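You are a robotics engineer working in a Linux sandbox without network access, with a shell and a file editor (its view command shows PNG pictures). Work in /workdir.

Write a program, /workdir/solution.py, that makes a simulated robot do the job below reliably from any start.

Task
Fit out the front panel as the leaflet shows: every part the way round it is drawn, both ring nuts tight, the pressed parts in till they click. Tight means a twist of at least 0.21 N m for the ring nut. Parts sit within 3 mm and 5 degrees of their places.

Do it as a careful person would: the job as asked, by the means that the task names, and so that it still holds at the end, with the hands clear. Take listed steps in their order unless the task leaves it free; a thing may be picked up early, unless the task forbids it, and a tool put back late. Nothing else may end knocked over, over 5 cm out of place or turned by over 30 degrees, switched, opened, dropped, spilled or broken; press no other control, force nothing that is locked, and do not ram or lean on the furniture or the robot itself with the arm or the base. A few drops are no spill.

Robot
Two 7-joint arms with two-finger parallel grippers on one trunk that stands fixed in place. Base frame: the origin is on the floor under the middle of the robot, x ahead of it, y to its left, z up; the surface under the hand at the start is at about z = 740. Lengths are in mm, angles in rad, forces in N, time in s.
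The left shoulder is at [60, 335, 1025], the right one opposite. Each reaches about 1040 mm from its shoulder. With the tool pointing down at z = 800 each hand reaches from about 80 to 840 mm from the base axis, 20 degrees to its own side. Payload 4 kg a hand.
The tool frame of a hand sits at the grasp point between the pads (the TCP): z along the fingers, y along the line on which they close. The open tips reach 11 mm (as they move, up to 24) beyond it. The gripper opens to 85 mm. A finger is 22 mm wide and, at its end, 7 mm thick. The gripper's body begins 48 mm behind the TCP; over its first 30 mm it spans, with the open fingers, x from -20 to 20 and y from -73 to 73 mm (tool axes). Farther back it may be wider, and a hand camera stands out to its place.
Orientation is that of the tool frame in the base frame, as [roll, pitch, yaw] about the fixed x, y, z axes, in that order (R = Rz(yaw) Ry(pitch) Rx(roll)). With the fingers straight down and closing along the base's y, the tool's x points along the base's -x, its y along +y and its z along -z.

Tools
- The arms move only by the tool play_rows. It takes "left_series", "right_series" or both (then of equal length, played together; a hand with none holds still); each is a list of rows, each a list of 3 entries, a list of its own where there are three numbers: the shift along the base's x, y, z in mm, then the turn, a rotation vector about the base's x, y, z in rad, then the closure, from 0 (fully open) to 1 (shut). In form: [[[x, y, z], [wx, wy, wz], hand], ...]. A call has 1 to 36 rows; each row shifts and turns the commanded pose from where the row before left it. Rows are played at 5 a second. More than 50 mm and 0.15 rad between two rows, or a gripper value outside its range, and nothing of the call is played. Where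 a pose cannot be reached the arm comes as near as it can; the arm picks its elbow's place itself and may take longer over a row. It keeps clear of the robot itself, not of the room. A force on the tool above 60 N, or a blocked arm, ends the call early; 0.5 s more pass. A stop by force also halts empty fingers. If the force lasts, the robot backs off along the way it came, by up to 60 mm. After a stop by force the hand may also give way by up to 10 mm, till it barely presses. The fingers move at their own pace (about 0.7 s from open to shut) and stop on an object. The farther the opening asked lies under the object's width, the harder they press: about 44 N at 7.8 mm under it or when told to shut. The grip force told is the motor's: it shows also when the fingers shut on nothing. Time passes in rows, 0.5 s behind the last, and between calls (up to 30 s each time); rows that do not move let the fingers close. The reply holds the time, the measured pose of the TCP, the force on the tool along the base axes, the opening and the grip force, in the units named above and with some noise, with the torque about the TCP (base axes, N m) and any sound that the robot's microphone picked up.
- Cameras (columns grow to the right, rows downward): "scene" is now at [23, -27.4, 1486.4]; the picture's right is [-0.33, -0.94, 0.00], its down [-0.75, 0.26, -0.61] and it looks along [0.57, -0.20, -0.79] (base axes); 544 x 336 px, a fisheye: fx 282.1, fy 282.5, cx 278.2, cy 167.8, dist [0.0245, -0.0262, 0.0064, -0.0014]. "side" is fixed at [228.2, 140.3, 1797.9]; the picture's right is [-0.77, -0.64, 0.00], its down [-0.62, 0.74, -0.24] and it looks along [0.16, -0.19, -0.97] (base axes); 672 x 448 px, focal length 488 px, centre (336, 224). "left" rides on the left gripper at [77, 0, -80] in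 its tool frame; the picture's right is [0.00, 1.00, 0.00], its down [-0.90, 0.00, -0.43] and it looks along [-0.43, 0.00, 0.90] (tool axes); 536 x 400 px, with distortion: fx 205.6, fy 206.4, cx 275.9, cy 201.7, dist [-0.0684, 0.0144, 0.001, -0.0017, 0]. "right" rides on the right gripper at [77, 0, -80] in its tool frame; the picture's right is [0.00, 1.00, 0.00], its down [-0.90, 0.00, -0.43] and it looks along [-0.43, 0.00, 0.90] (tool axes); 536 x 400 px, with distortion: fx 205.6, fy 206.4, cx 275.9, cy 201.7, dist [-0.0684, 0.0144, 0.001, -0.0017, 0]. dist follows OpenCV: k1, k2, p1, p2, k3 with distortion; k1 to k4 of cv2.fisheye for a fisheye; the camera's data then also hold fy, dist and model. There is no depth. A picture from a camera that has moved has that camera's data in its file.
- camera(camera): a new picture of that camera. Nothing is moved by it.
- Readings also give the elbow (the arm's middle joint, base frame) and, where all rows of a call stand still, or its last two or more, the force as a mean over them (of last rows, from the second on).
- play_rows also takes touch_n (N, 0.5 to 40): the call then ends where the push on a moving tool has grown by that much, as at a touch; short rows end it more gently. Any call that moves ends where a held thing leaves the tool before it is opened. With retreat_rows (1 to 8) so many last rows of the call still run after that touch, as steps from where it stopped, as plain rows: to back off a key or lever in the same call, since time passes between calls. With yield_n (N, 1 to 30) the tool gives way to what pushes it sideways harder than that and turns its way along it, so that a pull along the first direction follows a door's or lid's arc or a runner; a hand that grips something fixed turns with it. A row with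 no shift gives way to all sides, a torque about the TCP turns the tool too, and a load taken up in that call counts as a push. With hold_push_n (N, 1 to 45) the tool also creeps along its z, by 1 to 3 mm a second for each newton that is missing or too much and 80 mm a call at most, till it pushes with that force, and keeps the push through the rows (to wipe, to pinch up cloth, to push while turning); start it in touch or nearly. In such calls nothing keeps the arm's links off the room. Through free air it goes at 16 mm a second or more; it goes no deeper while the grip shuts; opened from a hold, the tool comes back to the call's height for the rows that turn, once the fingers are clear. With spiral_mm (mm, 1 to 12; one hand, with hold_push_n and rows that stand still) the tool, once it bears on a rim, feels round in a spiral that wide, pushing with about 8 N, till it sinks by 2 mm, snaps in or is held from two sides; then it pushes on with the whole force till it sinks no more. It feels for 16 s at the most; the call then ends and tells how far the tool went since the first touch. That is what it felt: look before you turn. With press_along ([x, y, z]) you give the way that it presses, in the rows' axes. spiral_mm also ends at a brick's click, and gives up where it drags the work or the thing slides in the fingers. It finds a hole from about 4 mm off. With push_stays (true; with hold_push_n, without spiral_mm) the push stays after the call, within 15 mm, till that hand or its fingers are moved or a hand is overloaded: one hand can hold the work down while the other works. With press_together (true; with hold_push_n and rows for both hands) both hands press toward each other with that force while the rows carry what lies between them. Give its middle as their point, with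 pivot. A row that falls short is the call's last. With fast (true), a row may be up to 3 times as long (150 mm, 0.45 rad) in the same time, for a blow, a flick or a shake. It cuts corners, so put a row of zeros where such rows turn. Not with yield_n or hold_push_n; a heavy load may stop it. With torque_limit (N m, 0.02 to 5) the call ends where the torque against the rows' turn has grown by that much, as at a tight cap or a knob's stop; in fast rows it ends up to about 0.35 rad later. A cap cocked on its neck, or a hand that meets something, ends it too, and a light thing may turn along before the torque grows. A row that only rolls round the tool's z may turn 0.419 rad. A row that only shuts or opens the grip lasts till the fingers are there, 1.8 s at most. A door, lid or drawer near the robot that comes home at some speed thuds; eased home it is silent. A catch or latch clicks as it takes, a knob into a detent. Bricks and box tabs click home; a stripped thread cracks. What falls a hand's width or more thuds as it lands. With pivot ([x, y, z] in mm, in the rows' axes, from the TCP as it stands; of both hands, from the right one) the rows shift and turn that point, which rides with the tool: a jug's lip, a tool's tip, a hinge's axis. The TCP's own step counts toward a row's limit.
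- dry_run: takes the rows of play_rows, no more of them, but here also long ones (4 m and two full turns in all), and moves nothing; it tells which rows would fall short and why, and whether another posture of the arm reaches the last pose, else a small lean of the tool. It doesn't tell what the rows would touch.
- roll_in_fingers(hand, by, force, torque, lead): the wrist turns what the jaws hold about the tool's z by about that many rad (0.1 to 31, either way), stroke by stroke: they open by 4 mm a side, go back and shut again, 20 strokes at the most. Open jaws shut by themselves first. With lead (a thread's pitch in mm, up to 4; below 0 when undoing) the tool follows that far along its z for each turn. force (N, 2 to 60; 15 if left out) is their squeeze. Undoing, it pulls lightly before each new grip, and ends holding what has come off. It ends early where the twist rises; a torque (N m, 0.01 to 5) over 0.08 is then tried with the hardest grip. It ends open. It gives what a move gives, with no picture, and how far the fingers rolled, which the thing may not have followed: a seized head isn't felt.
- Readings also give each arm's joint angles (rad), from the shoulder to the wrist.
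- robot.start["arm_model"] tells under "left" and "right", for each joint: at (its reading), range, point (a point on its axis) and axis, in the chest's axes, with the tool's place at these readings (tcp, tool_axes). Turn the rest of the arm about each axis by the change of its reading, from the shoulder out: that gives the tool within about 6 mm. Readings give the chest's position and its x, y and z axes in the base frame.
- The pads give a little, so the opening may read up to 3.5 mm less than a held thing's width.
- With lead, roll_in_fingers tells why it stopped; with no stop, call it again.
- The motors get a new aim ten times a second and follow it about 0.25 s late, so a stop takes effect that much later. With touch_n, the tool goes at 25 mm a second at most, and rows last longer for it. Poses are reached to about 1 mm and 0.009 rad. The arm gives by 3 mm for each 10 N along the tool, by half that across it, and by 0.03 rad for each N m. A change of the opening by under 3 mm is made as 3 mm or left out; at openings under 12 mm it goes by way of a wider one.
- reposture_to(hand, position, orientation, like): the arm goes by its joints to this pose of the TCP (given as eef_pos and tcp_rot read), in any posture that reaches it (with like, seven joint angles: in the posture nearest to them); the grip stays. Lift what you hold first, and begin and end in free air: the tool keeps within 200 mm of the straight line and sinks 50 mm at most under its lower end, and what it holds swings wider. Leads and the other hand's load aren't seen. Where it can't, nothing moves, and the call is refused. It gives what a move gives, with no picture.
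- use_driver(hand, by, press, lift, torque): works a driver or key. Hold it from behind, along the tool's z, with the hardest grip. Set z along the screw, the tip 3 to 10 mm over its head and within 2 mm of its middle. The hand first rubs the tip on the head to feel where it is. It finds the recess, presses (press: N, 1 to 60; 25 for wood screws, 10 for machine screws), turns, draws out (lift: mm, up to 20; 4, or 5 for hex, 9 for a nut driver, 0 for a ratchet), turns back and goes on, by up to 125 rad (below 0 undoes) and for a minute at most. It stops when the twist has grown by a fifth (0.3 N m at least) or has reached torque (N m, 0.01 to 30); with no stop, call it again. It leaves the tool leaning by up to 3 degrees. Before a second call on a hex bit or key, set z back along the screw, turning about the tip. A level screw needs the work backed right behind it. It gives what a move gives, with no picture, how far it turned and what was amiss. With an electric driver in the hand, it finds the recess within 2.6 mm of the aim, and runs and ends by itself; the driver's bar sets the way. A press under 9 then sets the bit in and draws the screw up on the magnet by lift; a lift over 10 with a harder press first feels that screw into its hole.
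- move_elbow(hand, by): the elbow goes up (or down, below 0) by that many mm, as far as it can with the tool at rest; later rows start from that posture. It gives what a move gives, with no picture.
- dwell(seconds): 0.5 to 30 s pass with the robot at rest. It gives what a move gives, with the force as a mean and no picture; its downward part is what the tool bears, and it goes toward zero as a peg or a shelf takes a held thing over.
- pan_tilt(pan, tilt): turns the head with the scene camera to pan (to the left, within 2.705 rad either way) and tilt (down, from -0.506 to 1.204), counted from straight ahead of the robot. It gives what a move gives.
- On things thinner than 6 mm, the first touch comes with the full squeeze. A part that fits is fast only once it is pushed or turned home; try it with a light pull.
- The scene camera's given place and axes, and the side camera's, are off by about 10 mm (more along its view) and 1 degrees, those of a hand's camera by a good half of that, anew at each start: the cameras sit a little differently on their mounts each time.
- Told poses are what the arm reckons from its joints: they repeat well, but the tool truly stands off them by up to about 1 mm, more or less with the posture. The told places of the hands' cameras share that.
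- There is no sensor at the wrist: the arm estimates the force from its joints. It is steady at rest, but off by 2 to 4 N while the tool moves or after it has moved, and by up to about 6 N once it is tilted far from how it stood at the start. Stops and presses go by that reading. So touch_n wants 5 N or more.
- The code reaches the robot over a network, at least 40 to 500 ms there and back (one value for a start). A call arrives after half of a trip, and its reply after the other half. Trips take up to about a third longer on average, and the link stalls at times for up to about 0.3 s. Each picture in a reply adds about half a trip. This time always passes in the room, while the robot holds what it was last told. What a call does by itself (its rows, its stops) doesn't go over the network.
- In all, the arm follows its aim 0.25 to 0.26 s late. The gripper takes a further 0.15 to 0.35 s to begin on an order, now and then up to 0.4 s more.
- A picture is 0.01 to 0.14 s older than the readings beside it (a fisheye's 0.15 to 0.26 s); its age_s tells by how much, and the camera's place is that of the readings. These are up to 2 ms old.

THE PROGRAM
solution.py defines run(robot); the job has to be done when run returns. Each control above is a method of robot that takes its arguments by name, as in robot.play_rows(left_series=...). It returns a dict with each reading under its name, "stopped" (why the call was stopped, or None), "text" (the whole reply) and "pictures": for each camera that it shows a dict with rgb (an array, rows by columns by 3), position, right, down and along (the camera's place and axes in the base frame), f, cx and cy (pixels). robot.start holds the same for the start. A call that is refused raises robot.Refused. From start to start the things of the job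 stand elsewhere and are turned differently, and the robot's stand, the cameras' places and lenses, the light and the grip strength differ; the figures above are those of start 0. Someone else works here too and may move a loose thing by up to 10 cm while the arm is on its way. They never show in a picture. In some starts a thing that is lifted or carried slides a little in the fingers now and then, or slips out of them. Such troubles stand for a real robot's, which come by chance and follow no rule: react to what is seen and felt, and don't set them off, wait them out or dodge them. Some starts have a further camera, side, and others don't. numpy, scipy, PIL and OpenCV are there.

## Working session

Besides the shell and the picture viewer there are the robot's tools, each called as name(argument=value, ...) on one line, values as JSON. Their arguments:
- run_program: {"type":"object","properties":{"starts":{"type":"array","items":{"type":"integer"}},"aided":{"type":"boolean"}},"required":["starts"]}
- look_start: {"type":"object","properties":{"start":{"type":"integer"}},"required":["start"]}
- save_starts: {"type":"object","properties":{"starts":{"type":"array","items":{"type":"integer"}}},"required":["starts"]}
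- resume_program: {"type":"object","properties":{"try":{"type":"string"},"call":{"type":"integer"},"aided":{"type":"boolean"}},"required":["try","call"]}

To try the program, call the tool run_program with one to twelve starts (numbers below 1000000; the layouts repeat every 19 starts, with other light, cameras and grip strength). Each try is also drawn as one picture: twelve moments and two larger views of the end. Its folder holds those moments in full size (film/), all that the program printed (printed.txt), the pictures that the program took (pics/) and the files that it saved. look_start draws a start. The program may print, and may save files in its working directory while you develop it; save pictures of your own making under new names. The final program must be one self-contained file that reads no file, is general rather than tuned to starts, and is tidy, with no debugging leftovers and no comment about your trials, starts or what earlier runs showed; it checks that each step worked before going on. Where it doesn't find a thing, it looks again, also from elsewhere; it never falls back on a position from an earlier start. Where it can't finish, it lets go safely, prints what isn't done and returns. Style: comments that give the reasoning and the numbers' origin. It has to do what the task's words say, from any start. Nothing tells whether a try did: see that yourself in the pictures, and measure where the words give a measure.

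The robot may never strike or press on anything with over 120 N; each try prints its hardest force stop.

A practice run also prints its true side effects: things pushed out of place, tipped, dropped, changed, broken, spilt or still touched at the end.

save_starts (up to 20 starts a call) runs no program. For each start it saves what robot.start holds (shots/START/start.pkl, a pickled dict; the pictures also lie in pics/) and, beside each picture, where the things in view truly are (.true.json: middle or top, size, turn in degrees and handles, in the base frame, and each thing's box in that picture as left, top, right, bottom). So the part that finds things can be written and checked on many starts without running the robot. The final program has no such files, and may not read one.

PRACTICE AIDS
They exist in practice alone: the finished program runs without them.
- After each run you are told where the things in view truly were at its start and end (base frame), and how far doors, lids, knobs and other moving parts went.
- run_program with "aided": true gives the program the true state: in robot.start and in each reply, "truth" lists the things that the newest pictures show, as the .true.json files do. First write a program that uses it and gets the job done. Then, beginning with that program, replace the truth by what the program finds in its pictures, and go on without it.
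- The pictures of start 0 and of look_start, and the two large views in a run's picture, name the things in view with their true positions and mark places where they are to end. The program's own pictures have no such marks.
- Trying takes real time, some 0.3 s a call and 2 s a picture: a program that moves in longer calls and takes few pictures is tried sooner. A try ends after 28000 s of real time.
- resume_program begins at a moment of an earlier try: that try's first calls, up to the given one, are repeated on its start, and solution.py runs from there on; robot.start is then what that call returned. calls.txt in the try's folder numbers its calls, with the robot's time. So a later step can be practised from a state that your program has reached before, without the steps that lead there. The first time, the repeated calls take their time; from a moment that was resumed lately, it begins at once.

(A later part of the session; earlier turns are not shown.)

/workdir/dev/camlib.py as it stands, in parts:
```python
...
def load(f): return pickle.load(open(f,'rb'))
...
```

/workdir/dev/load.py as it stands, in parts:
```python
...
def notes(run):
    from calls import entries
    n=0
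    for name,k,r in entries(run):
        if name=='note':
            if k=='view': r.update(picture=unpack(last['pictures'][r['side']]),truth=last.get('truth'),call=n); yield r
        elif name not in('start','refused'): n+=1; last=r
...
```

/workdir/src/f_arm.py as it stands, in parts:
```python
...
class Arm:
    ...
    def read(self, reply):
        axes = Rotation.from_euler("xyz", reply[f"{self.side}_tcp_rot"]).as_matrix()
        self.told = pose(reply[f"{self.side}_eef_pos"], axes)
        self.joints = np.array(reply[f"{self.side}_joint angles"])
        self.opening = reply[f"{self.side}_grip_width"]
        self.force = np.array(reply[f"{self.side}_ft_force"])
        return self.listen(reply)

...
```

```bash
cd /workdir && cat src/e2_finding.py && cat dev/t31.py dev/load.py
```

```text
# --------------------------------------------------------------------------
# Finding the parts.
# --------------------------------------------------------------------------
# How far a fit may take a part from its first guess: three shifts, three turns.
RESTING = np.array([6, 6, 0.3, 0.004, 0.004, 0.5])
RAISED = np.array([6, 6, 6, 0.004, 0.004, 0.5])
LEANING = np.array([6, 6, 6, 0.4, 0.4, 0.5])
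HELD = np.array([1.5, 0.4, 0.7, 0.015, 0.02, 0.04])  # in the tool's axes
# For the quick search each paint has two shades: of sides and of tops.
SHADES = tones(np.stack([0.8 * SIDES + 0.2 * TOPS, 0.1 * SIDES + 0.9 * TOPS], 1).reshape(-1, 3))


class Part:
    def __init__(self, kind, frame):
        self.kind, self.frame, self.belief = kind, frame, 0

    @property
    def middle(self):
        return apply(self.frame, self.kind.shape.middle)

    @property
    def tilt(self):
        return angle_between(self.frame[:3, 2], Z)

    def settled(self):
        """The nearest pose in which it rests flat on the floor under it."""
        kind, up = self.kind, self.frame[2, :3]
        about = turn(Z * heading(up) * kind.round)
        rest = max((about @ rest for rest in kind.rests), key=lambda rest: rest @ up)
        axes = self.frame[:3, :3] @ turn(unit(np.cross(rest, up) + 1e-12) * angle_between(rest, up))
        return kind.lying(axes, np.r_[self.middle[:2], floor_at(self.middle)])


class Study:
    """Views of the space round one part, for comparing poses of it with them."""

    def __init__(self, part, views, things, fine):
        self.shape, self.patches = part.kind.shape, []
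        for view in views:
            along = unit(part.middle - view.eye)
            across = unit(np.cross(view.frame[:3, 1], along))
            pixel = length(part.middle - view.eye) / view.focal[0]
            step = max(pixel / 2.5, self.shape.radius / 50) * (1 if fine else 2.2)
            axes = np.array([across, np.cross(along, across)])
            points = grid(part.middle, self.shape.radius + 5, step, axes)
            # Staggered by the golden ratio, so that no straight edge jumps a whole row at once.
            stagger = (np.arange(len(points))[:, None] * 0.618 % 1 - 0.5) * step
            points += stagger * axes[0] + (stagger * axes[1])[:, None]
            patch = Patch(view, points, things)
            # The drawing gets the lens's blur of some 0.7 pixels on top of the smoothing.
            smooth = 1.2 if fine else 1.6
            patch.step, patch.along, patch.blur = step, along, np.hypot(smooth, 0.7 * pixel / step)
            patch.smooth = blurred(patch.seen, smooth)
            self.patches.append(patch)

    def adapt(self, patch, frame):
        """Weighs the pixels near the part, and lets each paint take its colour from them."""
        drawing = patch.behind.including(self.shape, frame)
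        own = (drawing.depth < patch.behind.depth).reshape(drawing.size).astype(np.float32)
        usable = blurred((patch.inside & drawing.known()).astype(np.float32), patch.blur)
        patch.weight = np.minimum(8 * blurred(own, 2 / patch.step), 1) * np.clip(10 * usable - 9, 0, 1)
        used = np.unique(drawing.paint)
        shares = np.array([blurred(((drawing.paint == paint) * side).reshape(drawing.size), patch.blur)
                           for side in (drawing.up, 1 - drawing.up) for paint in used])
        shares = shares.reshape(len(shares), -1)
        usual = np.vstack([TOPS[used], SIDES[used]])
        weighted = shares * patch.weight.ravel()
        change = np.linalg.solve(weighted @ shares.T + np.eye(len(usual)) * 2 / patch.step ** 2,
                                 weighted @ (patch.smooth.reshape(-1, 3) - shares.T @ usual))
        patch.paints = np.array([TOPS, SIDES])
        patch.paints[:, used] = (usual + change).reshape(2, -1, 3)

    def errors(self, patch, frame):
        """Picture less drawing, without the slow changes that soft shadows make."""
        drawn = blurred(patch.behind.including(self.shape, frame).colours(*patch.paints), patch.blur)
        error = (patch.smooth - drawn) * patch.weight[..., None]
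        return (error - blurred(error, 3 * patch.blur) * patch.weight[..., None]).ravel()

    def fit(self, frame, spread, axes=np.eye(3), rounds=8):
        """Gauss-Newton steps. `spread` is along and about `axes`."""
        first, middle, total = frame, apply(frame, self.shape.middle), np.zeros(6)
        both = np.kron(np.eye(2), axes)
        prior = both @ np.diag(1.0 / spread ** 2) @ both.T
        for _ in range(rounds):
            stiffness, pull = prior.copy(), -prior @ total
            for patch in self.patches:
                self.adapt(patch, frame)
                errors = self.errors(patch, frame)
                nudges = np.repeat([0.6, 1.2 / self.shape.radius], 3) * patch.step
                slopes = np.array([self.errors(patch, nudged(frame, step, middle + total[:3]))
                                   - self.errors(patch, nudged(frame, -step, middle + total[:3]))
                                   for step in np.diag(nudges)]) / (2 * nudges[:, None])
                weighted = slopes * patch.step ** 2 / (300 + errors ** 2)
                # However clear a view, its camera is only good to 0.3 mm, and
                # the part's size in it tells little of its distance.
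                doubt = np.diag([0.3 ** 2] * 3 + [0.015 ** 2] * 3)
                doubt[:3, :3] += 6 ** 2 * np.outer(patch.along, patch.along)
                soften = np.linalg.inv(np.eye(6) + weighted @ slopes.T @ doubt)
                stiffness += soften @ weighted @ slopes.T
                pull -= soften @ weighted @ errors
            step = np.linalg.solve(stiffness, pull) * 1.2
            total += step
            frame = nudged(first, total, middle)
            if length(step[:3]) + length(step[3:]) * self.shape.radius < 0.15 * self.patches[0].step:
                break
        return frame

    def misfit(self, frame):
        total = 0
        for patch in self.patches:
            self.adapt(patch, frame)
            total += np.log1p(self.errors(patch, frame) ** 2 / 300).sum() * patch.step ** 2
        return total

    def outline(self, frame):
        """The share of the edges near this pose that the part accounts for. A
        shadow may be as dark as a black part, but it has no edge."""
        misfit = self.misfit(frame)
        bare = sum(np.log1p(self.errors(patch, raised(frame, -1000)) ** 2 / 300).sum() * patch.step ** 2
                   for patch in self.patches)
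        return (bare - misfit) / max(bare, 20)

    def evidence(self, frame):
        """The area that this pose explains better than the bench without the part
        does, in square mm per view, and that as a share of the area it covers."""
        gained = covered = 0
        for patch in self.patches:
            drawing = patch.behind.including(self.shape, frame)
            own = (drawing.depth < patch.behind.depth).reshape(drawing.size) & patch.inside
            own &= patch.behind.known() & drawing.known()
            before, after = (mismatch(tones(patch.smooth), tones(blurred(each.colours(), patch.blur)),
                                      each.painted("shade")) for each in (patch.behind, drawing))
            gain = before - after
            gained += gain[own].sum() * patch.step ** 2
            covered += own.sum() * patch.step ** 2
        return gained / len(self.patches), gained / max(covered, 20)

    def belief(self, frame):
        """About 0.4 to 0.9 for a part that is there, under 0.15 for one that isn't."""
        return self.evidence(frame)[1] * max(0.3 + self.outline(frame), 0)


def best_views(views, spot, things, count=3):
    """The views that show the space over a spot most freely and from nearest."""
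    points = grid(spot + Z * 6, 14, 7).reshape(-1, 3)
    scores = []
    for view in views:
        drawing, reach = view.draw(points, things), np.linalg.norm(points - view.eye, axis=1)
        free = view.within(view.pixels(points)) & drawing.known() & (drawing.depth > reach - 25)
        scores.append(free.mean() ** 2 * (view.eye[2] - spot[2]) / reach.mean() ** 2)
    return [views[index] for index in np.argsort(scores)[::-1][:count]
            if scores[index] > 0.3 * max(scores)]


def search(views, spot, things):
    """Slides every kind, in each way that it can lie, over the floor round a
    spot. Gives (area explained, part, spread) for the best of each way."""
    found, scenes = [], {}
    for kind in KINDS:
        step = 1.2 if kind.shape.radius < 35 else 3.0
        if step not in scenes:
            scenes[step] = []
            for view in views:
                patch = Patch(view, grid(spot + Z * 8, 50 * step, step), things)
                behind, seen = patch.behind, tones(patch.seen)
                strange, free = patch.strangeness(), patch.inside & behind.known()
                # Where something known stands, a part may be before it or behind it.
                least = np.where(np.isin(behind.paint, GROUND), -1, -0.2).reshape(behind.size)
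                gains = [strange - mismatch(seen, shade, index // 2 == PAINT["shade"])
                         for index, shade in enumerate(SHADES)]
                gains = np.float32(np.maximum(gains, least) * free)
                scenes[step].append((behind, gains))
        size, reach = int(1.4 * kind.shape.radius / step), 13
        # Boxes may also stand aslant, caught on an edge.
        aslant = [] if kind.round else [unit(Z + 0.45 * side) for side in (X, -X, Y, -Y)]
        for way, up in enumerate(kind.rests + aslant):
            best = 0, None
            for yaw in np.arange(1 if kind.round and abs(up[2]) == 1 else 18) * 20 * DEG:
                frame, score = kind.resting(up, yaw, spot), 0
                for behind, gains in scenes[step]:
                    middle = behind.size[0] // 2
                    inner, outer = (slice(middle - n, middle + n + 1) for n in (size, size + reach))
                    rays = behind.rays.reshape(*behind.size, 3)[inner, inner]
                    drawing = Drawing(behind.eye, rays, [(kind.shape, frame)])
                    shades = (2 * drawing.paint + (drawing.up > 0.6)).reshape(drawing.size)
                    for shade in np.unique(shades[shades > 1]):
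                        score += cv2.matchTemplate(gains[shade][outer, outer],
                                                   np.float32(shades == shade), cv2.TM_CCORR)
                area = np.max(score) * step ** 2 / len(views)
                if area > best[0]:
                    shift = (np.array(np.unravel_index(score.argmax(), score.shape)) - reach) * step
                    best = area, Part(kind, pose((*shift, 0)) @ frame)
            found.append((*best, RESTING if way < len(kind.rests) else LEANING))
    return found


def examine(views, spot, things, missing):
    """The part that best explains what is seen at a spot, if any does. One of
    a kind that isn't `missing` needs stronger evidence."""
    views = best_views(views, spot, things)
    floors = np.unique(floor_at(grid(spot, 8, 8))) if views else []
    guesses = []
    for floor in floors:
        for area, part, spread in search(views, np.r_[spot[:2], floor], things):
            if area > 30:
                # A free pose always fits a little better, so it has to win by a tenth.
                favour = (1 if part.kind in missing else 0.75) * (1 if spread is RESTING else 0.9)
                guesses.append((area * favour, favour, part, spread))
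    guesses.sort(key=lambda guess: -guess[0])
    best, found = 0, None
    for score, favour, part, spread in guesses[:6]:
        if score > 0.7 * guesses[0][0]:
            study = Study(part, views, things, fine=False)
            part.frame = study.fit(part.frame, spread, rounds=6)
            (area, share), outline = study.evidence(part.frame), study.outline(part.frame)
            part.belief = favour * share * (0.3 + outline)
            score = favour * area * (0.3 + outline)
            if area > 40 and part.belief > (0.18 if part.kind in missing else 0.3) and score > best:
                best, found = score, part
    return found


def find_parts(views, centre, half, things, missing):
    """Examines each place in a region that doesn't look like the things known."""
    points = grid(centre * (1, 1, 0), half, 2.0)
    points[..., 2] = floor_at(points) + 5
    patches = [Patch(view, points, things) for view in views]
    # Steep views from near count most.
    trusts = [patch.inside * (np.maximum(view.eye[2] - points[..., 2], 0) ** 2
                              / ((points - view.eye) ** 2).sum(-1) ** 1.5) ** 2
              for view, patch in zip(views, patches)]

    def strange_cells():
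        total = weight = 0
        for patch, trust in zip(patches, trusts):
            paint = patch.behind.paint.reshape(trust.shape).astype(np.uint8)
            plain = (paint > 0) & (cv2.morphologyEx(paint, cv2.MORPH_GRADIENT, None) == 0)
            weight = weight + trust * plain
            total = total + trust * plain * patch.strangeness()
        return blurred(total / (weight + 2e-7), 1.5)

    parts, strange = [], strange_cells()
    unexamined = np.ones(strange.shape, bool)
    for _ in range(45):
        strange = strange * unexamined
        if strange.max() < 0.45:
            break
        # Deep inside a blob lies the middle of its largest part.
        blobs = (strange > 0.4).astype(np.uint8)
        depth = blurred(cv2.distanceTransform(blobs, cv2.DIST_L2, 3), 1.5) * blobs
        spot = points[np.unravel_index(depth.argmax(), depth.shape)] - Z * 5
        part = examine(views, spot, things + [(part.kind.shape, part.frame) for part in parts],
                       missing - Counter(part.kind for part in parts))
        unexamined &= np.linalg.norm((points - spot)[..., :2], axis=2) > (9 if part else 14)
        if part:
            parts.append(part)
            local, shape = apply(inverse(part.frame), points), part.kind.shape
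            unexamined &= ~((local > shape.low - 4) & (local < shape.high + 4)).all(-1)
            for patch in patches:
                patch.behind.add(shape, part.frame)
            strange = strange_cells()
    return parts


def best_turn(study, kind, frame):
    """Of the poses with this outline, the one whose markings fit best."""
    frames = [frame]
    if kind.keyed and kind.round:
        # The ticks of a scale are 4 degrees wide.
        frames.append(frame @ pose(Z * kind.shape.high[2], turn(X * np.pi)))
        upright = max(frames, key=lambda each: each[2, 2])
        frames += [upright @ spun(Z * angle * DEG) for angle in np.arange(4.5, 360, 4.5)]
    elif kind.keyed:
        frames.append(frame @ spun(Z * np.pi))
    return min(frames, key=study.misfit)


def refine(part, views, things):
    """Settles a part's pose by the fine detail of near views. A pose with more
    freedom always fits a little better, so it is only taken if it fits clearly so."""
    study = Study(part, views, things, fine=True)
    free = study.fit(part.frame, LEANING, rounds=4)
    free = study.fit(best_turn(study, part.kind, free), LEANING)
    flat = Part(part.kind, free).settled()
    height = (apply(free, study.shape.middle) - apply(flat, study.shape.middle))[2]
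    choices = [(1.1, study.fit(raised(flat, height), RAISED))]
    if abs(height) < 4:
        choices.append((1.0, study.fit(flat, RESTING)))
    if angle_between(free[2, :3], flat[2, :3]) > 7 * DEG:
        choices.append((1.25, free))
    part.frame = min(choices, key=lambda choice: choice[0] * study.misfit(choice[1]))[1]
    part.belief = study.belief(part.frame)
exec(open('dev/load.py').read())
K=pickle.load(open('dev/knobs0.pkl','rb'))+pickle.load(open('dev/knobs1.pkl','rb')); cases=[]
for o in K[int(sys.argv[1])::5]:
    things=FIXED+[(KIND[n].shape,f) for n,f in o['others']]; views=[view_from(n) for n in o['notes']]
    p=Part(KNOB,o['frame'])
    if p.tilt>.1: continue
    for v in views: v.balance(things+[(KNOB.shape,p.frame)])
    refine(p,views,things); e=wrapped(heading(p.frame[:,0])-o['yaw']*DEG); p.frame=p.frame@spun(-Z*e)
    cases+=[(Study(p,[v],things,True),p.frame,o['yaw']) for v in views]
del K
def shape(H=17,Y_=17.8,rib=18.6,R=10.2,r=8.1,w=.6,x0=1.3,x1=8.5,wx=10.7,wz=16.5,ww=.9):
    return Shape(Lathe("ink",(0,0),(3.2,0),"black",(R,0),(R,H),(r,H),"yellow",(r,Y_),(0,Y_)),Block("white",(9,-ww,1),(wx,ww,wz)),Block("ink",(x0,-w,H),(x1,w,rib)))
def trial(**k):
    sh=shape(**k); m=0; E=[]
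    for st,f,yaw in cases:
        st.shape=sh; g=st.fit(f,RESTING,rounds=6); m+=st.misfit(g); E.append(wrapped(heading(g[:,0])-yaw*DEG)/DEG)
    print(k,'misfit %.0f'%m,'mean %.2f sd %.2f'%(np.mean(E),np.std(E)),'triple sd %.2f'%np.reshape(E,(-1,3)).mean(1).std(),flush=True)
for k in eval(sys.argv[2]): trial(**k)
import sys,time,os; sys.path.insert(0,'/workdir/dev')
import glob,pickle,json
for _f in sorted(glob.glob('/workdir/src/*.py')): exec(compile(open(_f).read(),_f,'exec'))
from camlib import load,save,readlog
np.set_printoptions(suppress=True,precision=2,linewidth=170)
def truth_of(s):
    th={}
    for f in glob.glob(f'/workdir/shots/{s%19}/pics/*.true.json'):
        for t in json.load(open(f))['things']: th[(t['name'],tuple(np.round(t['centre'])))]=t
    return list(th.values())
def plate_of(s):
    if s%19==18: return np.array([398,-60,755.])
    return np.r_[[t['centre'] for t in truth_of(s) if t['name']=='panel plate'][0][:2],755.]
def dataset(run):
    """list of dict(side,tag,picture,told,opening,truth,...) and calibrations"""
    L=readlog(run); out=[]; cal={}; last=None
    for n,k,r in L:
        if 'left_eef_pos' in r: last=r
        if n=='camera' and k['camera']!='scene':
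            h=k['camera']; out.append(dict(side=h,tag='cal',picture=r['pictures'][h],truth=r.get('truth'),opening=last[h+'_grip_width'],told=pose(last[h+'_eef_pos'],Rotation.from_euler('xyz',last[h+'_tcp_rot']).as_matrix())))
        if n=='note' and k=='view': out[-1].update(tag=r['tag'],name=r.get('name_'),spot=r.get('spot'))
        if n=='note' and k=='cal': cal[r['side']]=(r['bench'],r['mount'])
    return out,cal
def view_of(d,bench,mount):
    return View(d['picture'],inverse(bench)@camera_pose(d['picture'])@mount,[(gripper_shape(d['opening']),inverse(bench)@d['told'])])
RUNS={int(r.split('start')[1]):r for r in sorted(glob.glob('/workdir/runs/01[12]_start*'))}
def true_parts(ds,P):
    th={}
    for d in ds:
        for t in d['truth']:
            if t['name'] in KIND:
                c=np.array(t['centre'])-P
                for k in list(th):
                    if k[0]==t['name'] and length(np.array(k[1])-c)<3: del th[k]
                th[t['name'],tuple(c)]=dict(name=t['name'],c=c,yaw=t['yaw'],tilt=t['tilt'])
    return list(th.values())
def describe(p,T):
    t=min(T,key=lambda t:length(t['c']-p.middle)); d=p.middle-t['c']
    return t,'%-22s %-8s at %s d %s tilt %3.0f/%3.0f dyaw %4.0f'%(p.kind.name,'ok' if t['name']==p.kind.name else '!!'+t['name'],p.middle.round(),d.round(1),p.tilt/DEG,t['tilt'],wrapped(heading(p.frame[:3,0])-(t['yaw']+90)*DEG)/DEG)
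KIND={k.name:k for k in KINDS}
def frames_from_truth(t):
    k=KIND[t['name']]; out=[]; c=t['c']
    tl=t['tilt']
    if tl<3: R=[turn(Z*(t['yaw']+90)*DEG)]
    elif tl>177: R=[turn(Z*a*DEG)@turn(X*np.pi) for a in ([0] if k.round else range(0,360,15))]
    elif k.round: R=[turn(Z*a*DEG)@turn(Y*tl*DEG) for a in range(0,360,15)]
    elif tl<45: R=[turn(turn(Z*a*DEG)@X*tl*DEG)@turn(Z*(t['yaw']+90)*DEG) for a in range(0,360,20)]
    else: R=[turn(Z*a*DEG)@turn(ax*tl*DEG) for a in range(0,360,15) for ax in(X,-X,Y,-Y)]
    return [pose(c-r@k.shape.middle,r) for r in R]
def closeups(s,CAL):
    D,_=dataset(RUNS[s]); ds=[d for d in D if d['tag']=='close']; out=[]
    for _,g in itertools.groupby(ds,key=lambda d:tuple(d['spot'])):
        g=list(g); views=[view_of(d,*CAL[s,d['side']]) for d in g]
        for v in views: v.balance(FIXED)
        T=[t for t in true_parts(g[-1:],plate_of(s))+true_parts(g[:1],plate_of(s)) if t['name']==g[0]['name'] and length((t['c']-g[0]['spot'])[:2])<5]
        if T and len(true_parts(g,plate_of(s)))==len({(t['name'],tuple(np.round(t['c']))) for t in true_parts(g,plate_of(s))}): out.append((T[0],views,g))
    return out
def unpack(p): return {**p,'rgb':cv2.imdecode(p['rgb'],1)[:,:,::-1 if p.get('bgr') else 1].copy()}
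class Fake:
    def __init__(s,st): s.start=st
def state_at(run,call):
    """job with arms as after that call, and the last view note before it"""
    from calls import entries
    n=0; note=None; pic=None
    for name,k,r in entries(run):
        if name=='start': job=Job(Fake(r)); continue
        if name=='note':
            if k=='cal':
                a=job.arms[r['side']=='right']; a.bench=a.calibrated=r['bench']; a.mount=r['mount']
            if k=='view': note=r; note['picture']=unpack(pic); note['call']=n
            continue
        if name=='refused': continue
        if n==call: break
        n+=1
        if name=='camera': pic=list(r['pictures'].values())[0]
        elif 'left_eef_pos' in r:
            for a in job.arms: a.read(r)
    parts=[Part(KIND[nm],f) for nm,f in note['parts']]; job.fitted=parts[:note['step']]; job.loose=parts[note['step']:]
    return job,note
def notes(run):
    from calls import entries
    n=0
    for name,k,r in entries(run):
        if name=='note':
            if k=='view': r.update(picture=unpack(last['pictures'][r['side']]),truth=last.get('truth'),call=n); yield r
        elif name not in('start','refused'): n+=1; last=r
def view_from(note): return View(note['picture'],note['frame'],[(gripper_shape(note['opening']),note['tool'])])
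def parts_from(note): return [Part(KIND[nm],f) for nm,f in note['parts']]
```

```bash
cd /workdir && export OMP_NUM_THREADS=1 && (timeout 560 python dev/t31.py 0 "[dict(H=16,Y_=17,rib=18.1),dict(H=16,Y_=17.2,rib=18.4),dict(H=16,Y_=16.8,rib=18),dict(H=16,Y_=17,rib=18.5)]" > /tmp/t31a.txt 2>&1 &) ; grep -n -B12 -A12 "passed its limit" runs/016_start29/trace.txt | cut -c1-220; python dev/calls.py runs/016_start29 640 668 | cut -c1-260
```

```text
77-[1398  329 c590] see rocker switch at [  8.8 274.7   7.3] tilt 85 yaw 52.8 b 0.67 TRUE d[-0.2 -0.3  0.3] tilt 85 yaw 53.0
78-[1398  330 c590]   shift l ROUGH o41 0/38>0/15 drop 0.0 cost 2.82 [ 77. 248.]
79-[1429  330 c599]   picked: refit [ 0.3 -0.1 -0. ] w 25.9/30.6
80-[1429  330 c603]   held d [0. 0. 0.] turn [0. 0. 0.] reg [0. 0. 0.]  TRUE d[-4.1 -2.1  0.9] tilt 90 yaw 219.0
81-[1429  330 c604]   let go at [-0.5  0.3  0.7] F [-1.4  0.1  0.8]
82-[1446  337 c615] see rocker switch at [ 73.9 261.6   7.3] tilt 85 yaw 6.5 b 0.86 TRUE d[-0.1 -0.4  0.3] tilt 85 yaw 7.0
83-[1446  337 c615]   stand l  o31 55/97>30/90 drop 0.0 cost 1.49 [ 70. 260.]
84-[1474  338 c626]   picked: refit [-0.1 -0.4  0. ] w 21.1/21.0
85-rocker switch: the part left the fingers; looking again
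86-[1474  338 c630]   let go at [-5.9  1.2 44.7] F [-0.7 -0.7  0.3]
87-[1492  351 c646] see rocker switch at [ 18.9 245.5  10.5] tilt 85 yaw 23.9 b 0.70 TRUE d[-0.1 -0.5  0.5] tilt 85 yaw 24.0
88-[1492  352 c646]   shift l ROUGH o38 15/-36>15/-30 drop 0.0 cost 3.03 [ 72. 237.]
89:rocker switch: stopped in row 1 (left hand): the force on the tool passed its limit at 60 N (the readings are from after the stop); the commanded pose is now the measured one; looking again
90-[1538  359 c664] see rocker switch at [ 24.8 249.   10.4] tilt 85 yaw -2.9 b 0.62 TRUE d[-0.2  0.   0.4] tilt 85 yaw -4.0
91-[1538  360 c664]   stand r  o25 45/-4>40/-90 drop 0.0 cost 2.12 [ 60. 230.]
92-[1580  360 c678]   picked: refit [ 0.5 -0.   0. ] w 14.7/14.6
93-[1580  361 c684]   held d [-0.1  0.2  0. ] turn [-0.2 -1.  -0.5] reg [0. 0. 0.]  TRUE d[0.3 0.4 1.1] tilt 0 yaw 270.0
94-[1580  361 c685]   let go at [-0.3  0.5  0.9] F [-3.9 -3.2 -0.7]
95-[1598  367 c697] see rocker switch at [ 59.9 229.7  -0. ] tilt 0 yaw -89.7 b 0.67 TRUE d[-0.1 -0.3  0.3] tilt 0 yaw -90.0
96-[1598  367 c697]   fit l  o25 0/90>0/180 drop 0.1 cost 0.13 
97-[1648  367 c708]   picked: refit [ 0.3  0.2 -0. ] w 14.7/14.6
98-[1648  368 c715]   held d [-0.9  0.2 -0.1] turn [-0.2  0.5 -0.4] reg [-0.3  0.  -0.1]  TRUE d[ 0.4 -0.5 -0.7] tilt 0 yaw 0.0
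99-[1648  368 c719]   let go at [-0.  -0.5  0.9] F [-0.8  1.7  4.2]
100-[1682  371 c728] see rocker switch at [39.5 -0.1 15.6] tilt 0 yaw -0.1 b 0.37 TRUE d[-0.4  0.9 -0.1] tilt 0 yaw 0.0
101-[1709  371 c742]   pressed 10:37.7 15:37.6 20:37.4 25:36.3* 1:36.9
640 camera {'camera': 'left'} 
641 play_r l 6x[-13.5 -12.8  -0.1] c0.00 {} -> [432.7 220.  814.4] F [ 0.   0.  -0.9] w 85.1    
642 camera {'camera': 'left'} 
643 play_r l 4x[17.4  0.1  0.1] c0.00 {} -> [501.8 220.4 814.6] F [-1.2 -1.1  0.1] w 85.1    
644 camera {'camera': 'left'} 
645 play_r l 4x[-8.6 15.   0.1] c0.00 {} -> [467.6 281.2 815.5] F [-0.8  0.  -0.2] w 85.1    
646 camera {'camera': 'left'} 
647 repost l  -> [470.9 281.4 823.9] F [-0.3 -0.5 -0.2] w 85.1    
648 repost l  -> [475.  280.7 833.4] F [-0.6 -0.2  0.2] w 85.1    
649 play_r l 1x[0. 0. 0.] c0.55 {} -> [474.9 280.8 833.4] F [-0.6 -0.2  0.2] w 38.4    
650 camera {'camera': 'left'} 
651 play_r l 9x[-0.  -0.  -2.9] c0.55 {'touch_n': 7} -> [474.9 280.9 807.1] F [-0.4 -0.4  0.1] w 38.4    
652 play_r l 4x[-0.1 -0.  -2. ] c0.55 {'touch_n': 7} -> [474.3 280.6 799.1] F [ 0.3  0.8 -0.1] w 38.4    
653 play_r l 4x[ 0.1  0.  -1.5] c0.55 {'touch_n': 7} -> [475.5 281.3 793.3] F [0.2 0.3 0.5] w 38.4    
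654 play_r l 1x[0. 0. 0.] c1.00 {} -> [478.1 280.7 799.4] F [-1.3 -0.8  4.4] w 0.0  stopped in row 1 (left hand): the force on the tool passed its limit a  
655 play_r l 5x[0. 0. 8.] c1.00 {} -> [477.9 281.1 816.4] F [-0.2  0.5  1.1] w 0.0  stopped in row 3 (left hand): the held thing left the tool; the comman  
656 play_r l 1x[ 0.   0.  18.5] c1.00 {} -> [477.7 281.3 835.1] F [-0.3  0.1 -0.1] w 0.0    
657 repost l  -> [428.3 348.1 834.6] F [0.3 0.3 0.3] w 0.0    
658 play_r l 1x[ -0.1  -0.1 -19.7] c1.00 {} -> [427.3 348.  814.7] F [-1.6 -0.2 -0.3] w 0.0    
659 play_r l 1x[0. 0. 0.] c0.00 {} -> [427.8 348.  815.2] F [-0.3 -1.   0.1] w 85.1    
660 camera {'camera': 'left'} 
661 play_r l 4x[ -8.6 -15.2  -0.1] c0.00 {} -> [393.7 287.4 815. ] F [ 0.2 -0.3 -0.1] w 85.1    
662 camera {'camera': 'left'} 
663 play_r l 4x[17.3  0.1 -0. ] c0.00 {} -> [462.9 287.3 814.8] F [-0.4  0.3 -0.4] w 85.1    
664 camera {'camera': 'left'} 
665 repost l  -> [438.1 315.2 928. ] F [-0.5  0.1 -0.5] w 85.1    
666 repost l  -> [ 414.2  342.4 1041.2] F [-0.9  0.3  0.2] w 85.1    
667 repost l  -> [ 390.3  369.8 1155. ] F [-1.3 -0.6  0. ] w 85.1    
668 repost r  -> [ 407.  -204.8 1071.7] F [3.7 1.1 2.1] w 0.0    
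```

```bash
cd /workdir && export OMP_NUM_THREADS=1 && cat > dev/t32.py <<'EOF'
exec(open('dev/load.py').read())
run=sys.argv[1]; want=[int(a) for a in sys.argv[2:]]
ims=[]
for n in notes(run):
    if n['call'] in want:
        ims.append(n['picture']['rgb']); print(n['call'],n['why'],n['tool'][:3].round(2).tolist(),n['opening'])
    if n['call']>max(want): break
while len(ims)%2: ims.append(0*ims[0])
im=np.vstack([np.hstack(ims[i:i+2]) for i in range(0,len(ims),2)])
cv2.imwrite('/tmp/v.png',cv2.resize(im[:,:,::-1],None,fx=1.4,fy=1.4,interpolation=cv2.INTER_CUBIC))
EOF
python dev/t32.py runs/016_start29 646 650 660 664
```

```text
646 find [[-0.0, 1.0, 0.01, 19.22], [1.0, 0.0, 0.0, 241.19], [0.0, 0.01, -1.0, 60.61]] 85.1
650 pick [[0.78, -0.59, -0.21, 26.52], [-0.57, -0.81, 0.16, 240.79], [-0.26, -0.0, -0.97, 78.51]] 38.4
660 find [[0.87, -0.5, -0.0, -20.56], [-0.5, -0.87, -0.0, 308.0], [-0.0, 0.0, -1.0, 60.31]] 85.1
664 find [[0.87, -0.5, -0.01, 14.52], [-0.5, -0.87, -0.0, 247.29], [-0.0, 0.0, -1.0, 59.91]] 85.1
```

View /tmp/v.png

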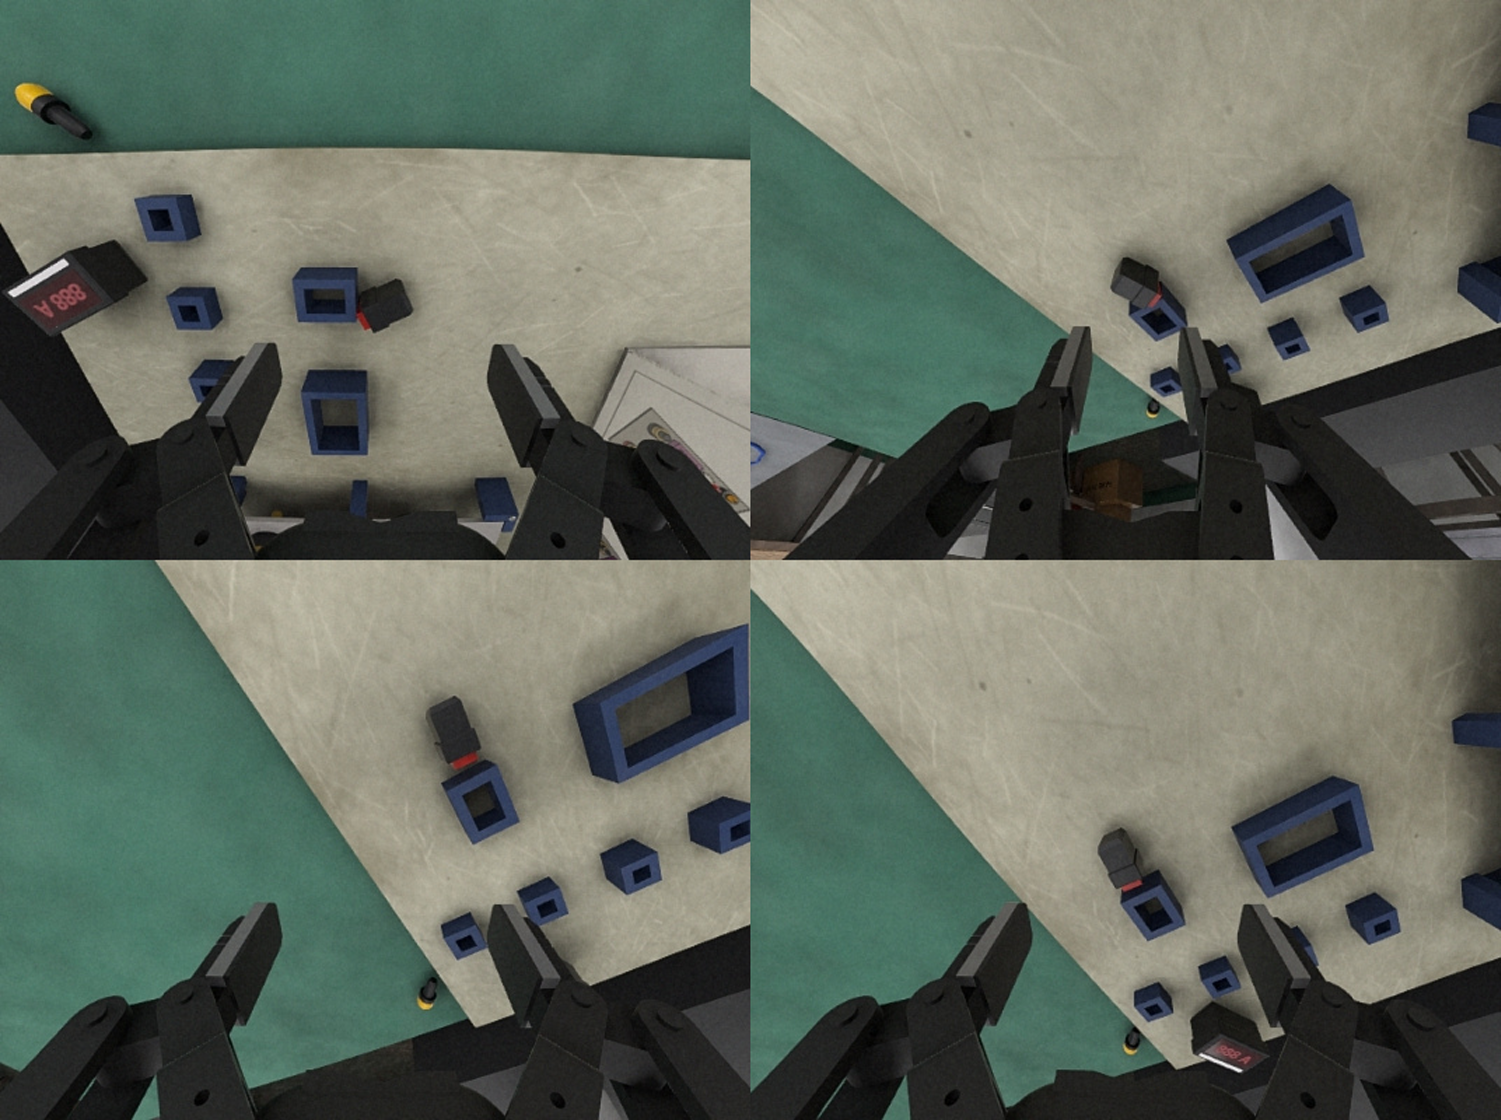

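```bash
cd /workdir && export OMP_NUM_THREADS=1 && cat dev/t28.py && cat /tmp/t31a.txt; grep -h -A1 "see .*\(scale ring\|knob\) at \[ *\(39\|40\|41\)" runs/016_start*/trace.txt | grep -B1 pressed | grep -v "^--" | cut -c17-150 | head -100
```

```text
import sys,glob,numpy as np; sys.path.insert(0,'dev')
from calls import entries
from scipy.spatial.transform import Rotation as R
np.set_printoptions(suppress=True,precision=1,linewidth=200)
for run in sys.argv[1:]:
    L=[(name,k,r) for name,k,r in entries(run) if name not in('note','start','refused')]
    for i,(name,k,r) in enumerate(L):
        if name=='play_rows' and k.get('hold_push_n')==10 and 'spiral_mm' not in k:
            s='left' if 'left_series' in k else 'right'
            if not 13<r[s+'_grip_width']<18: continue
            M=R.from_euler('xyz',r[s+'_tcp_rot']).as_matrix(); p=np.array(r[s+'_eef_pos']); o=''
            def yaw(r):
                t=min((t for t in r['truth'] if 'scale' in t['name']),key=lambda t:np.linalg.norm(np.array(t['centre'])-p)); return t['yaw']+90
            for j in (i-2,i-1,i,i+1):
                q=L[j][2]; Q=R.from_euler('xyz',q[s+'_tcp_rot']).as_matrix()
                o+=' | %s %s y%.0f'%(((np.array(q[s+'_eef_pos'])-p)@M)[:2],(R.from_matrix(M.T@Q).as_rotvec()*57.3)[2].round(1),yaw(q))
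            sh=np.array([60,335*(1 if s=='left' else -1)]); d=p[:2]-sh
            print(run[-2:],s[0],'tilt',(M[2,:2]*57.3),'x-radial %4.0f'%((np.arctan2(M[1,0],M[0,0])-np.arctan2(d[1],d[0]))*57.3%180),o)
{'H': 16, 'Y_': 17, 'rib': 18.1} misfit 15168 mean -0.12 sd 0.68 triple sd 0.43
{'H': 16, 'Y_': 17.2, 'rib': 18.4} misfit 14831 mean -0.09 sd 0.66 triple sd 0.35
{'H': 16, 'Y_': 16.8, 'rib': 18} misfit 15536 mean -0.12 sd 0.74 triple sd 0.32
 see white scale ring at [40.3 42.  29.5] tilt 0 yaw 0.5 b 0.39 TRUE d[0.3 0.  0.5] tilt 0 yaw 1.0
   pressed 10:36.7 15:36.6 20:36.6 25:36.5 30:35.7* 1:35.9
 see blue scale ring at [ 40.6 -41.9  29.7] tilt 0 yaw -1.0 b 0.41 TRUE d[ 0.6 -0.9  0.7] tilt 0 yaw -1.0
   pressed 10:36.7 15:36.6 20:36.6 25:36.5 30:36.5 35:35.5* 1:35.6
] see pointer knob at [40.1 42.2 38.1] tilt 0 yaw -0.0 b 0.40 TRUE d[0.4 0.2 1. ] tilt 0 yaw 2.0
]   pressed 10:54.0 15:53.9 20:53.7 25:52.8*
] see pointer knob at [ 40.8 -41.9  38.1] tilt 0 yaw -0.1 b 0.39 TRUE d[1.1 0.1 1. ] tilt 0 yaw 0.0
]   pressed 10:54.2 15:54.1 20:54.0 25:53.7 30:52.9*
 see white scale ring at [40.  41.5 29.7] tilt 0 yaw -0.2 b 0.41 TRUE d[-0.   0.5  0.7] tilt 0 yaw 0.0
   pressed 10:37.4 15:37.3 20:37.3 25:37.2 30:37.1 35:36.1* 1:36.2
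 see blue scale ring at [ 40.3 -41.6  29.6] tilt 0 yaw -0.2 b 0.49 TRUE d[0.3 0.4 0.6] tilt 0 yaw 0.0
   pressed 10:37.1 15:37.0 20:36.9 25:36.8 30:36.0* 1:36.3
 see pointer knob at [39.9 42.2 37.8] tilt 0 yaw 0.5 b 0.47 TRUE d[ 0.1 -0.8  0.7] tilt 0 yaw 1.0
   pressed 10:54.2 15:53.0*
] see pointer knob at [ 40.7 -41.8  37.8] tilt 0 yaw 1.0 b 0.43 TRUE d[ 1.  -0.8  0.7] tilt 0 yaw 0.0
]   pressed 10:54.3 15:54.2 20:54.1 25:53.2*
 see white scale ring at [40.3 42.2 29.7] tilt 0 yaw -0.0 b 0.39 TRUE d[ 0.3 -0.8  0.7] tilt 0 yaw 0.0
   pressed 10:37.1 15:37.0 20:36.9 25:36.7 30:35.8* 1:36.0
 see blue scale ring at [ 40.8 -41.8  28.1] tilt 0 yaw -0.2 b 0.48 TRUE d[-0.2 -0.8 -0.9] tilt 0 yaw 0.0
   pressed 10:36.9 15:36.8 20:36.8 25:36.6 30:35.6* 1:35.8
 see pointer knob at [40.2 42.2 37.7] tilt 0 yaw -1.0 b 0.51 TRUE d[ 0.4 -0.8  0.6] tilt 0 yaw 0.0
   pressed 10:54.4 15:54.3 20:54.2 25:53.8 30:53.0*
 see pointer knob at [ 40.3 -42.1  37.6] tilt 0 yaw 0.1 b 0.44 TRUE d[ 0.5 -0.1  0.5] tilt 0 yaw 0.0
   pressed 10:54.3 15:54.2 20:54.0 25:53.1*
 see white scale ring at [39.9 42.3 29.5] tilt 0 yaw -0.2 b 0.42 TRUE d[-0.1  0.3  0.5] tilt 0 yaw 0.0
   pressed 10:37.2 15:37.1 20:37.1 25:36.8 30:36.0* 1:36.1
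 see blue scale ring at [ 40.3 -41.8  28.1] tilt 0 yaw -0.1 b 0.44 TRUE d[-0.7  0.2 -0.9] tilt 0 yaw 0.0
   pressed 10:37.4 15:37.3 20:37.3 25:37.2 30:37.1 35:35.7* 1:36.2
 see pointer knob at [39.5 42.  37.7] tilt 0 yaw -0.0 b 0.46 TRUE d[-0.3 -0.   0.6] tilt 0 yaw 1.0
   pressed 10:54.4 15:54.2 20:53.2*
 see pointer knob at [ 40.1 -41.8  37.2] tilt 0 yaw 0.5 b 0.44 TRUE d[0.4 0.2 0.1] tilt 0 yaw 0.0
   pressed 10:54.4 15:54.3 20:54.2 25:54.1 30:53.4*
 see white scale ring at [40.1 42.2 29.4] tilt 0 yaw -0.1 b 0.41 TRUE d[0.1 0.2 0.4] tilt 0 yaw 0.0
   pressed 10:36.9 15:36.8 20:36.8 25:35.7* 1:36.2
 see blue scale ring at [ 40.4 -41.6  29.8] tilt 0 yaw -0.1 b 0.42 TRUE d[ 0.4 -0.6  0.8] tilt 0 yaw 0.0
   pressed 10:37.1 15:37.1 20:37.0 25:36.9 30:35.7* 1:35.9
 see pointer knob at [40.3 41.7 37.3] tilt 0 yaw 0.5 b 0.62 TRUE d[ 0.6 -0.3  0.2] tilt 0 yaw 0.0
   pressed 10:53.9 15:53.8 20:52.8*
 see pointer knob at [ 40.4 -41.7  37. ] tilt 0 yaw -0.2 b 0.47 TRUE d[ 0.7  0.3 -0.1] tilt 0 yaw -2.0
]   pressed 10:54.1 15:54.0 20:53.8 25:52.8*
 see white scale ring at [39.9 42.3 29.2] tilt 0 yaw 0.3 b 0.42 TRUE d[-0.1 -0.7  0.2] tilt 0 yaw 0.0
   pressed 10:36.5 15:36.4 20:36.5 25:36.4 30:36.3 35:36.2 40:35.3* 1:36.7
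 see blue scale ring at [ 40.  -41.6  29.5] tilt 0 yaw 0.2 b 0.43 TRUE d[ 0.  -0.6  0.5] tilt 0 yaw 0.0
   pressed 10:36.7 15:36.6 20:36.0* 1:36.1
 see pointer knob at [40.1 42.3 37.3] tilt 0 yaw 0.6 b 0.47 TRUE d[ 0.3 -0.7  0.2] tilt 0 yaw 2.0
   pressed 10:55.1 15:55.0 20:54.9 25:54.0*
] see pointer knob at [ 39.8 -42.3  37.2] tilt 0 yaw -0.2 b 0.46 TRUE d[ 0.1 -0.3  0.1] tilt 0 yaw 0.0
]   pressed 10:54.0 15:53.9 20:52.9*
 see white scale ring at [40.6 41.9 29.7] tilt 0 yaw 0.7 b 0.40 TRUE d[ 0.6 -0.1  0.7] tilt 0 yaw 1.0
   pressed 10:37.1 15:37.0 20:36.9 25:36.8 30:35.9* 1:36.1
] see blue scale ring at [ 40.1 -42.3  28.1] tilt 0 yaw -0.0 b 0.46 TRUE d[ 0.1 -0.3 -0.9] tilt 0 yaw 0.0
]   pressed 10:37.0 15:36.8 20:36.1* 1:36.1
] see pointer knob at [40.4 41.9 37.2] tilt 0 yaw -1.2 b 0.65 TRUE d[ 0.7 -0.1  0.1] tilt 0 yaw -2.0
]   pressed 10:54.2 15:54.0 20:53.3*
] see pointer knob at [ 40.2 -41.8  37.1] tilt 0 yaw 1.6 b 0.51 TRUE d[ 0.5  0.3 -0. ] tilt 0 yaw 3.0
]   pressed 10:54.1 15:54.0 20:53.9 25:52.6*
 see white scale ring at [40.2 42.2 29.7] tilt 0 yaw -0.1 b 0.42 TRUE d[0.2 0.2 0.7] tilt 0 yaw 0.0
   pressed 10:36.9 15:36.9 20:36.8 25:35.7* 1:35.8
 see blue scale ring at [ 40.1 -41.4  29.5] tilt 0 yaw -0.1 b 0.40 TRUE d[ 0.1 -0.4  0.5] tilt 0 yaw 0.0
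   pressed 10:36.9 15:36.8 20:36.7 25:36.6 30:35.6* 1:35.9
 see pointer knob at [40.1 42.2 37.3] tilt 0 yaw 0.2 b 0.52 TRUE d[0.4 0.2 0.2] tilt 0 yaw 0.0
   pressed 10:54.1 15:54.0 20:52.8*
 see pointer knob at [ 39.9 -41.8  37.1] tilt 0 yaw 0.4 b 0.46 TRUE d[ 1.1  0.2 -0. ] tilt 0 yaw 3.0
   pressed 10:54.1 15:53.9 20:53.1*
 see white scale ring at [40.4 41.9 29.6] tilt 0 yaw 0.1 b 0.40 TRUE d[ 0.4 -0.1  0.6] tilt 0 yaw 0.0
   pressed 10:36.1* 1:36.0
 see blue scale ring at [ 40.4 -41.7  29.4] tilt 0 yaw -0.0 b 0.51 TRUE d[ 0.4 -0.7  0.4] tilt 0 yaw 0.0
   pressed 10:36.7 15:36.6 20:36.5 25:36.5 30:35.5* 1:35.9
 see pointer knob at [40.  42.  37.5] tilt 0 yaw 0.4 b 0.50 TRUE d[ 0.2 -1.   0.4] tilt 0 yaw 2.0
   pressed 10:53.9 15:53.0*
 see pointer knob at [ 40.4 -42.1  36.9] tilt 0 yaw 0.5 b 0.49 TRUE d[ 0.6 -0.1 -0.2] tilt 0 yaw 2.0
   pressed 10:54.1 15:52.8*
 see white scale ring at [40.1 41.8 29.4] tilt 0 yaw 0.2 b 0.40 TRUE d[ 0.1 -0.2  0.4] tilt 0 yaw 0.0
   pressed 10:37.0 15:36.9 20:36.8 25:36.1* 1:37.2
 see blue scale ring at [ 40.2 -42.2  29.5] tilt 0 yaw 0.4 b 0.40 TRUE d[ 0.2 -0.2  0.5] tilt 0 yaw 0.0
   pressed 10:37.6 15:37.5 20:37.4 25:36.4* 1:38.6
 see pointer knob at [39.9 42.1 37.3] tilt 0 yaw 1.0 b 0.52 TRUE d[0.1 0.1 0.2] tilt 0 yaw 2.0
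   pressed 10:54.4 15:54.3 20:54.2 25:53.2*
 see pointer knob at [ 40.4 -41.9  37. ] tilt 0 yaw 0.2 b 0.45 TRUE d[ 0.6  0.1 -0.1] tilt 0 yaw 1.0
   pressed 10:54.4 15:54.3 20:53.7*
 see white scale ring at [40.  41.4 29.7] tilt 0 yaw 0.2 b 0.42 TRUE d[-0.   0.4  0.7] tilt 0 yaw 0.0
   pressed 10:36.9 15:36.8 20:36.7 25:36.5 30:35.6* 1:36.7
 see blue scale ring at [ 40.2 -41.7  29.4] tilt 0 yaw -0.4 b 0.48 TRUE d[0.2 0.3 0.4] tilt 0 yaw 0.0
   pressed 10:36.4 15:36.3 20:35.3* 1:35.4
 see pointer knob at [40.1 42.1 37.6] tilt 0 yaw 1.0 b 0.54 TRUE d[ 0.3 -0.9  0.5] tilt 0 yaw 1.0
   pressed 10:54.1 15:53.9 20:53.0*
 see pointer knob at [ 39.9 -41.7  37.1] tilt 0 yaw -1.5 b 0.49 TRUE d[ 0.2 -0.7 -0. ] tilt 0 yaw -3.0
   pressed 10:54.3 15:54.1 20:53.2*
 see white scale ring at [40.1 42.1 29.8] tilt 0 yaw 0.9 b 0.39 TRUE d[0.1 0.1 0.8] tilt 0 yaw 1.0
   pressed 10:37.2 15:37.1 20:36.1* 1:36.3
 see blue scale ring at [ 39.9 -41.5  29.5] tilt 0 yaw 0.4 b 0.48 TRUE d[-0.1 -0.6  0.5] tilt 0 yaw 0.0
   pressed 10:36.8 15:36.7 20:36.7 25:36.6 30:36.5 35:35.3* 1:35.5
 see pointer knob at [40.4 41.8 37.2] tilt 0 yaw -0.1 b 0.58 TRUE d[ 0.6 -0.2  0.1] tilt 0 yaw 0.0
   pressed 10:54.3 15:54.2 20:53.1*
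 see pointer knob at [ 40.  -42.1  37.2] tilt 0 yaw -1.5 b 0.49 TRUE d[ 0.3 -0.1  0.1] tilt 0 yaw 0.0
   pressed 10:54.3 15:54.2 20:54.1 25:54.0 30:53.2*
```

```bash
cd /workdir && export OMP_NUM_THREADS=1 && cat dev/t27.py; timeout 500 python dev/t27.py runs/016_start20 runs/016_start23 runs/016_start24 runs/016_start25 runs/016_start26 runs/016_start28 | cut -c1-250
```

```text
import sys,glob,numpy as np; sys.path.insert(0,'dev')
from calls import entries
for run in sys.argv[1:]:
    n=0; last={}; out=[]; P=None
    for name,k,r in entries(run):
        if name in('note','start','refused'): continue
        n+=1
        for t in r.get('truth') or []:
            if t['name']=='panel plate': P=np.array(t['centre'])
            if P is not None and ('scale' in t['name'] or 'knob' in t['name']):
                c=np.array(t['centre'])-P
                if abs(c[0]-40)<3 and abs(abs(c[1])-42)<3 and c[2]<22:
                    key=t['name'][:4]+'LR'[int(c[1]<0)]; v=(t['yaw']+90,t['centre'][2])
                    if last.get(key)!=v: out.append('%d:%s %s/%s'%(n,key,v[0],v[1])); last[key]=v
    print(run[-7:],' '.join(out))
start20 906:whitL 1.0/788.0 923:whitL 0.0/788.0 924:whitL 1.0/788.0 928:whitL 1.0/787.0 961:blueR -1.0/788.0 976:blueR 0.0/788.0 977:blueR 1.0/788.0 982:blueR 1.0/787.0 1014:poinL 5.0/801.0 1037:poinL 2.0/801.0 1056:poinL 2.0/800.0 1087:poinR 7.0/801
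start23 831:whitL -15.0/795.0 832:whitL -25.0/788.0 849:whitL -26.0/788.0 856:whitL 0.0/788.0 857:whitL 0.0/789.0 858:whitL 0.0/788.0 879:whitL 0.0/787.0 907:blueR 0.0/788.0 922:blueR 5.0/788.0 923:blueR 6.0/788.0 927:blueR 6.0/787.0 957:poinL 1.0/80
start24 757:whitL 0.0/788.0 777:whitL 0.0/787.0 807:blueR 0.0/794.0 808:blueR 0.0/788.0 826:blueR -1.0/788.0 828:blueR -1.0/787.0 863:poinL 0.0/801.0 883:poinL -1.0/801.0 884:poinL -1.0/800.0 915:poinR -2.0/801.0 933:poinR -4.0/801.0 940:poinR 0.0/80
start25 766:whitL 0.0/788.0 781:whitL -1.0/788.0 786:whitL -1.0/787.0 814:blueR 0.0/788.0 835:blueR 0.0/787.0 869:blueR 1.0/787.0 869:poinL 1.0/801.0 886:blueR 0.0/787.0 887:poinL 1.0/800.0 914:blueR 1.0/787.0 914:poinR 0.0/801.0 929:poinR -1.0/801.0
start26 844:whitL 0.0/788.0 863:whitL 0.0/787.0 892:blueR 0.0/788.0 912:blueR 0.0/787.0 944:poinL 0.0/801.0 962:poinL 0.0/800.0 989:poinR -1.0/801.0 990:poinR -2.0/801.0 1008:poinR -2.0/800.0
start28 850:whitL 1.0/794.0 851:whitL 0.0/788.0 873:whitL 0.0/787.0 907:blueR 0.0/788.0 922:blueR 1.0/788.0 925:blueR 1.0/787.0 954:poinL 2.0/801.0 970:poinL 3.0/801.0 973:poinL 3.0/800.0 1005:poinR 0.0/801.0 1023:poinR 0.0/800.0
```

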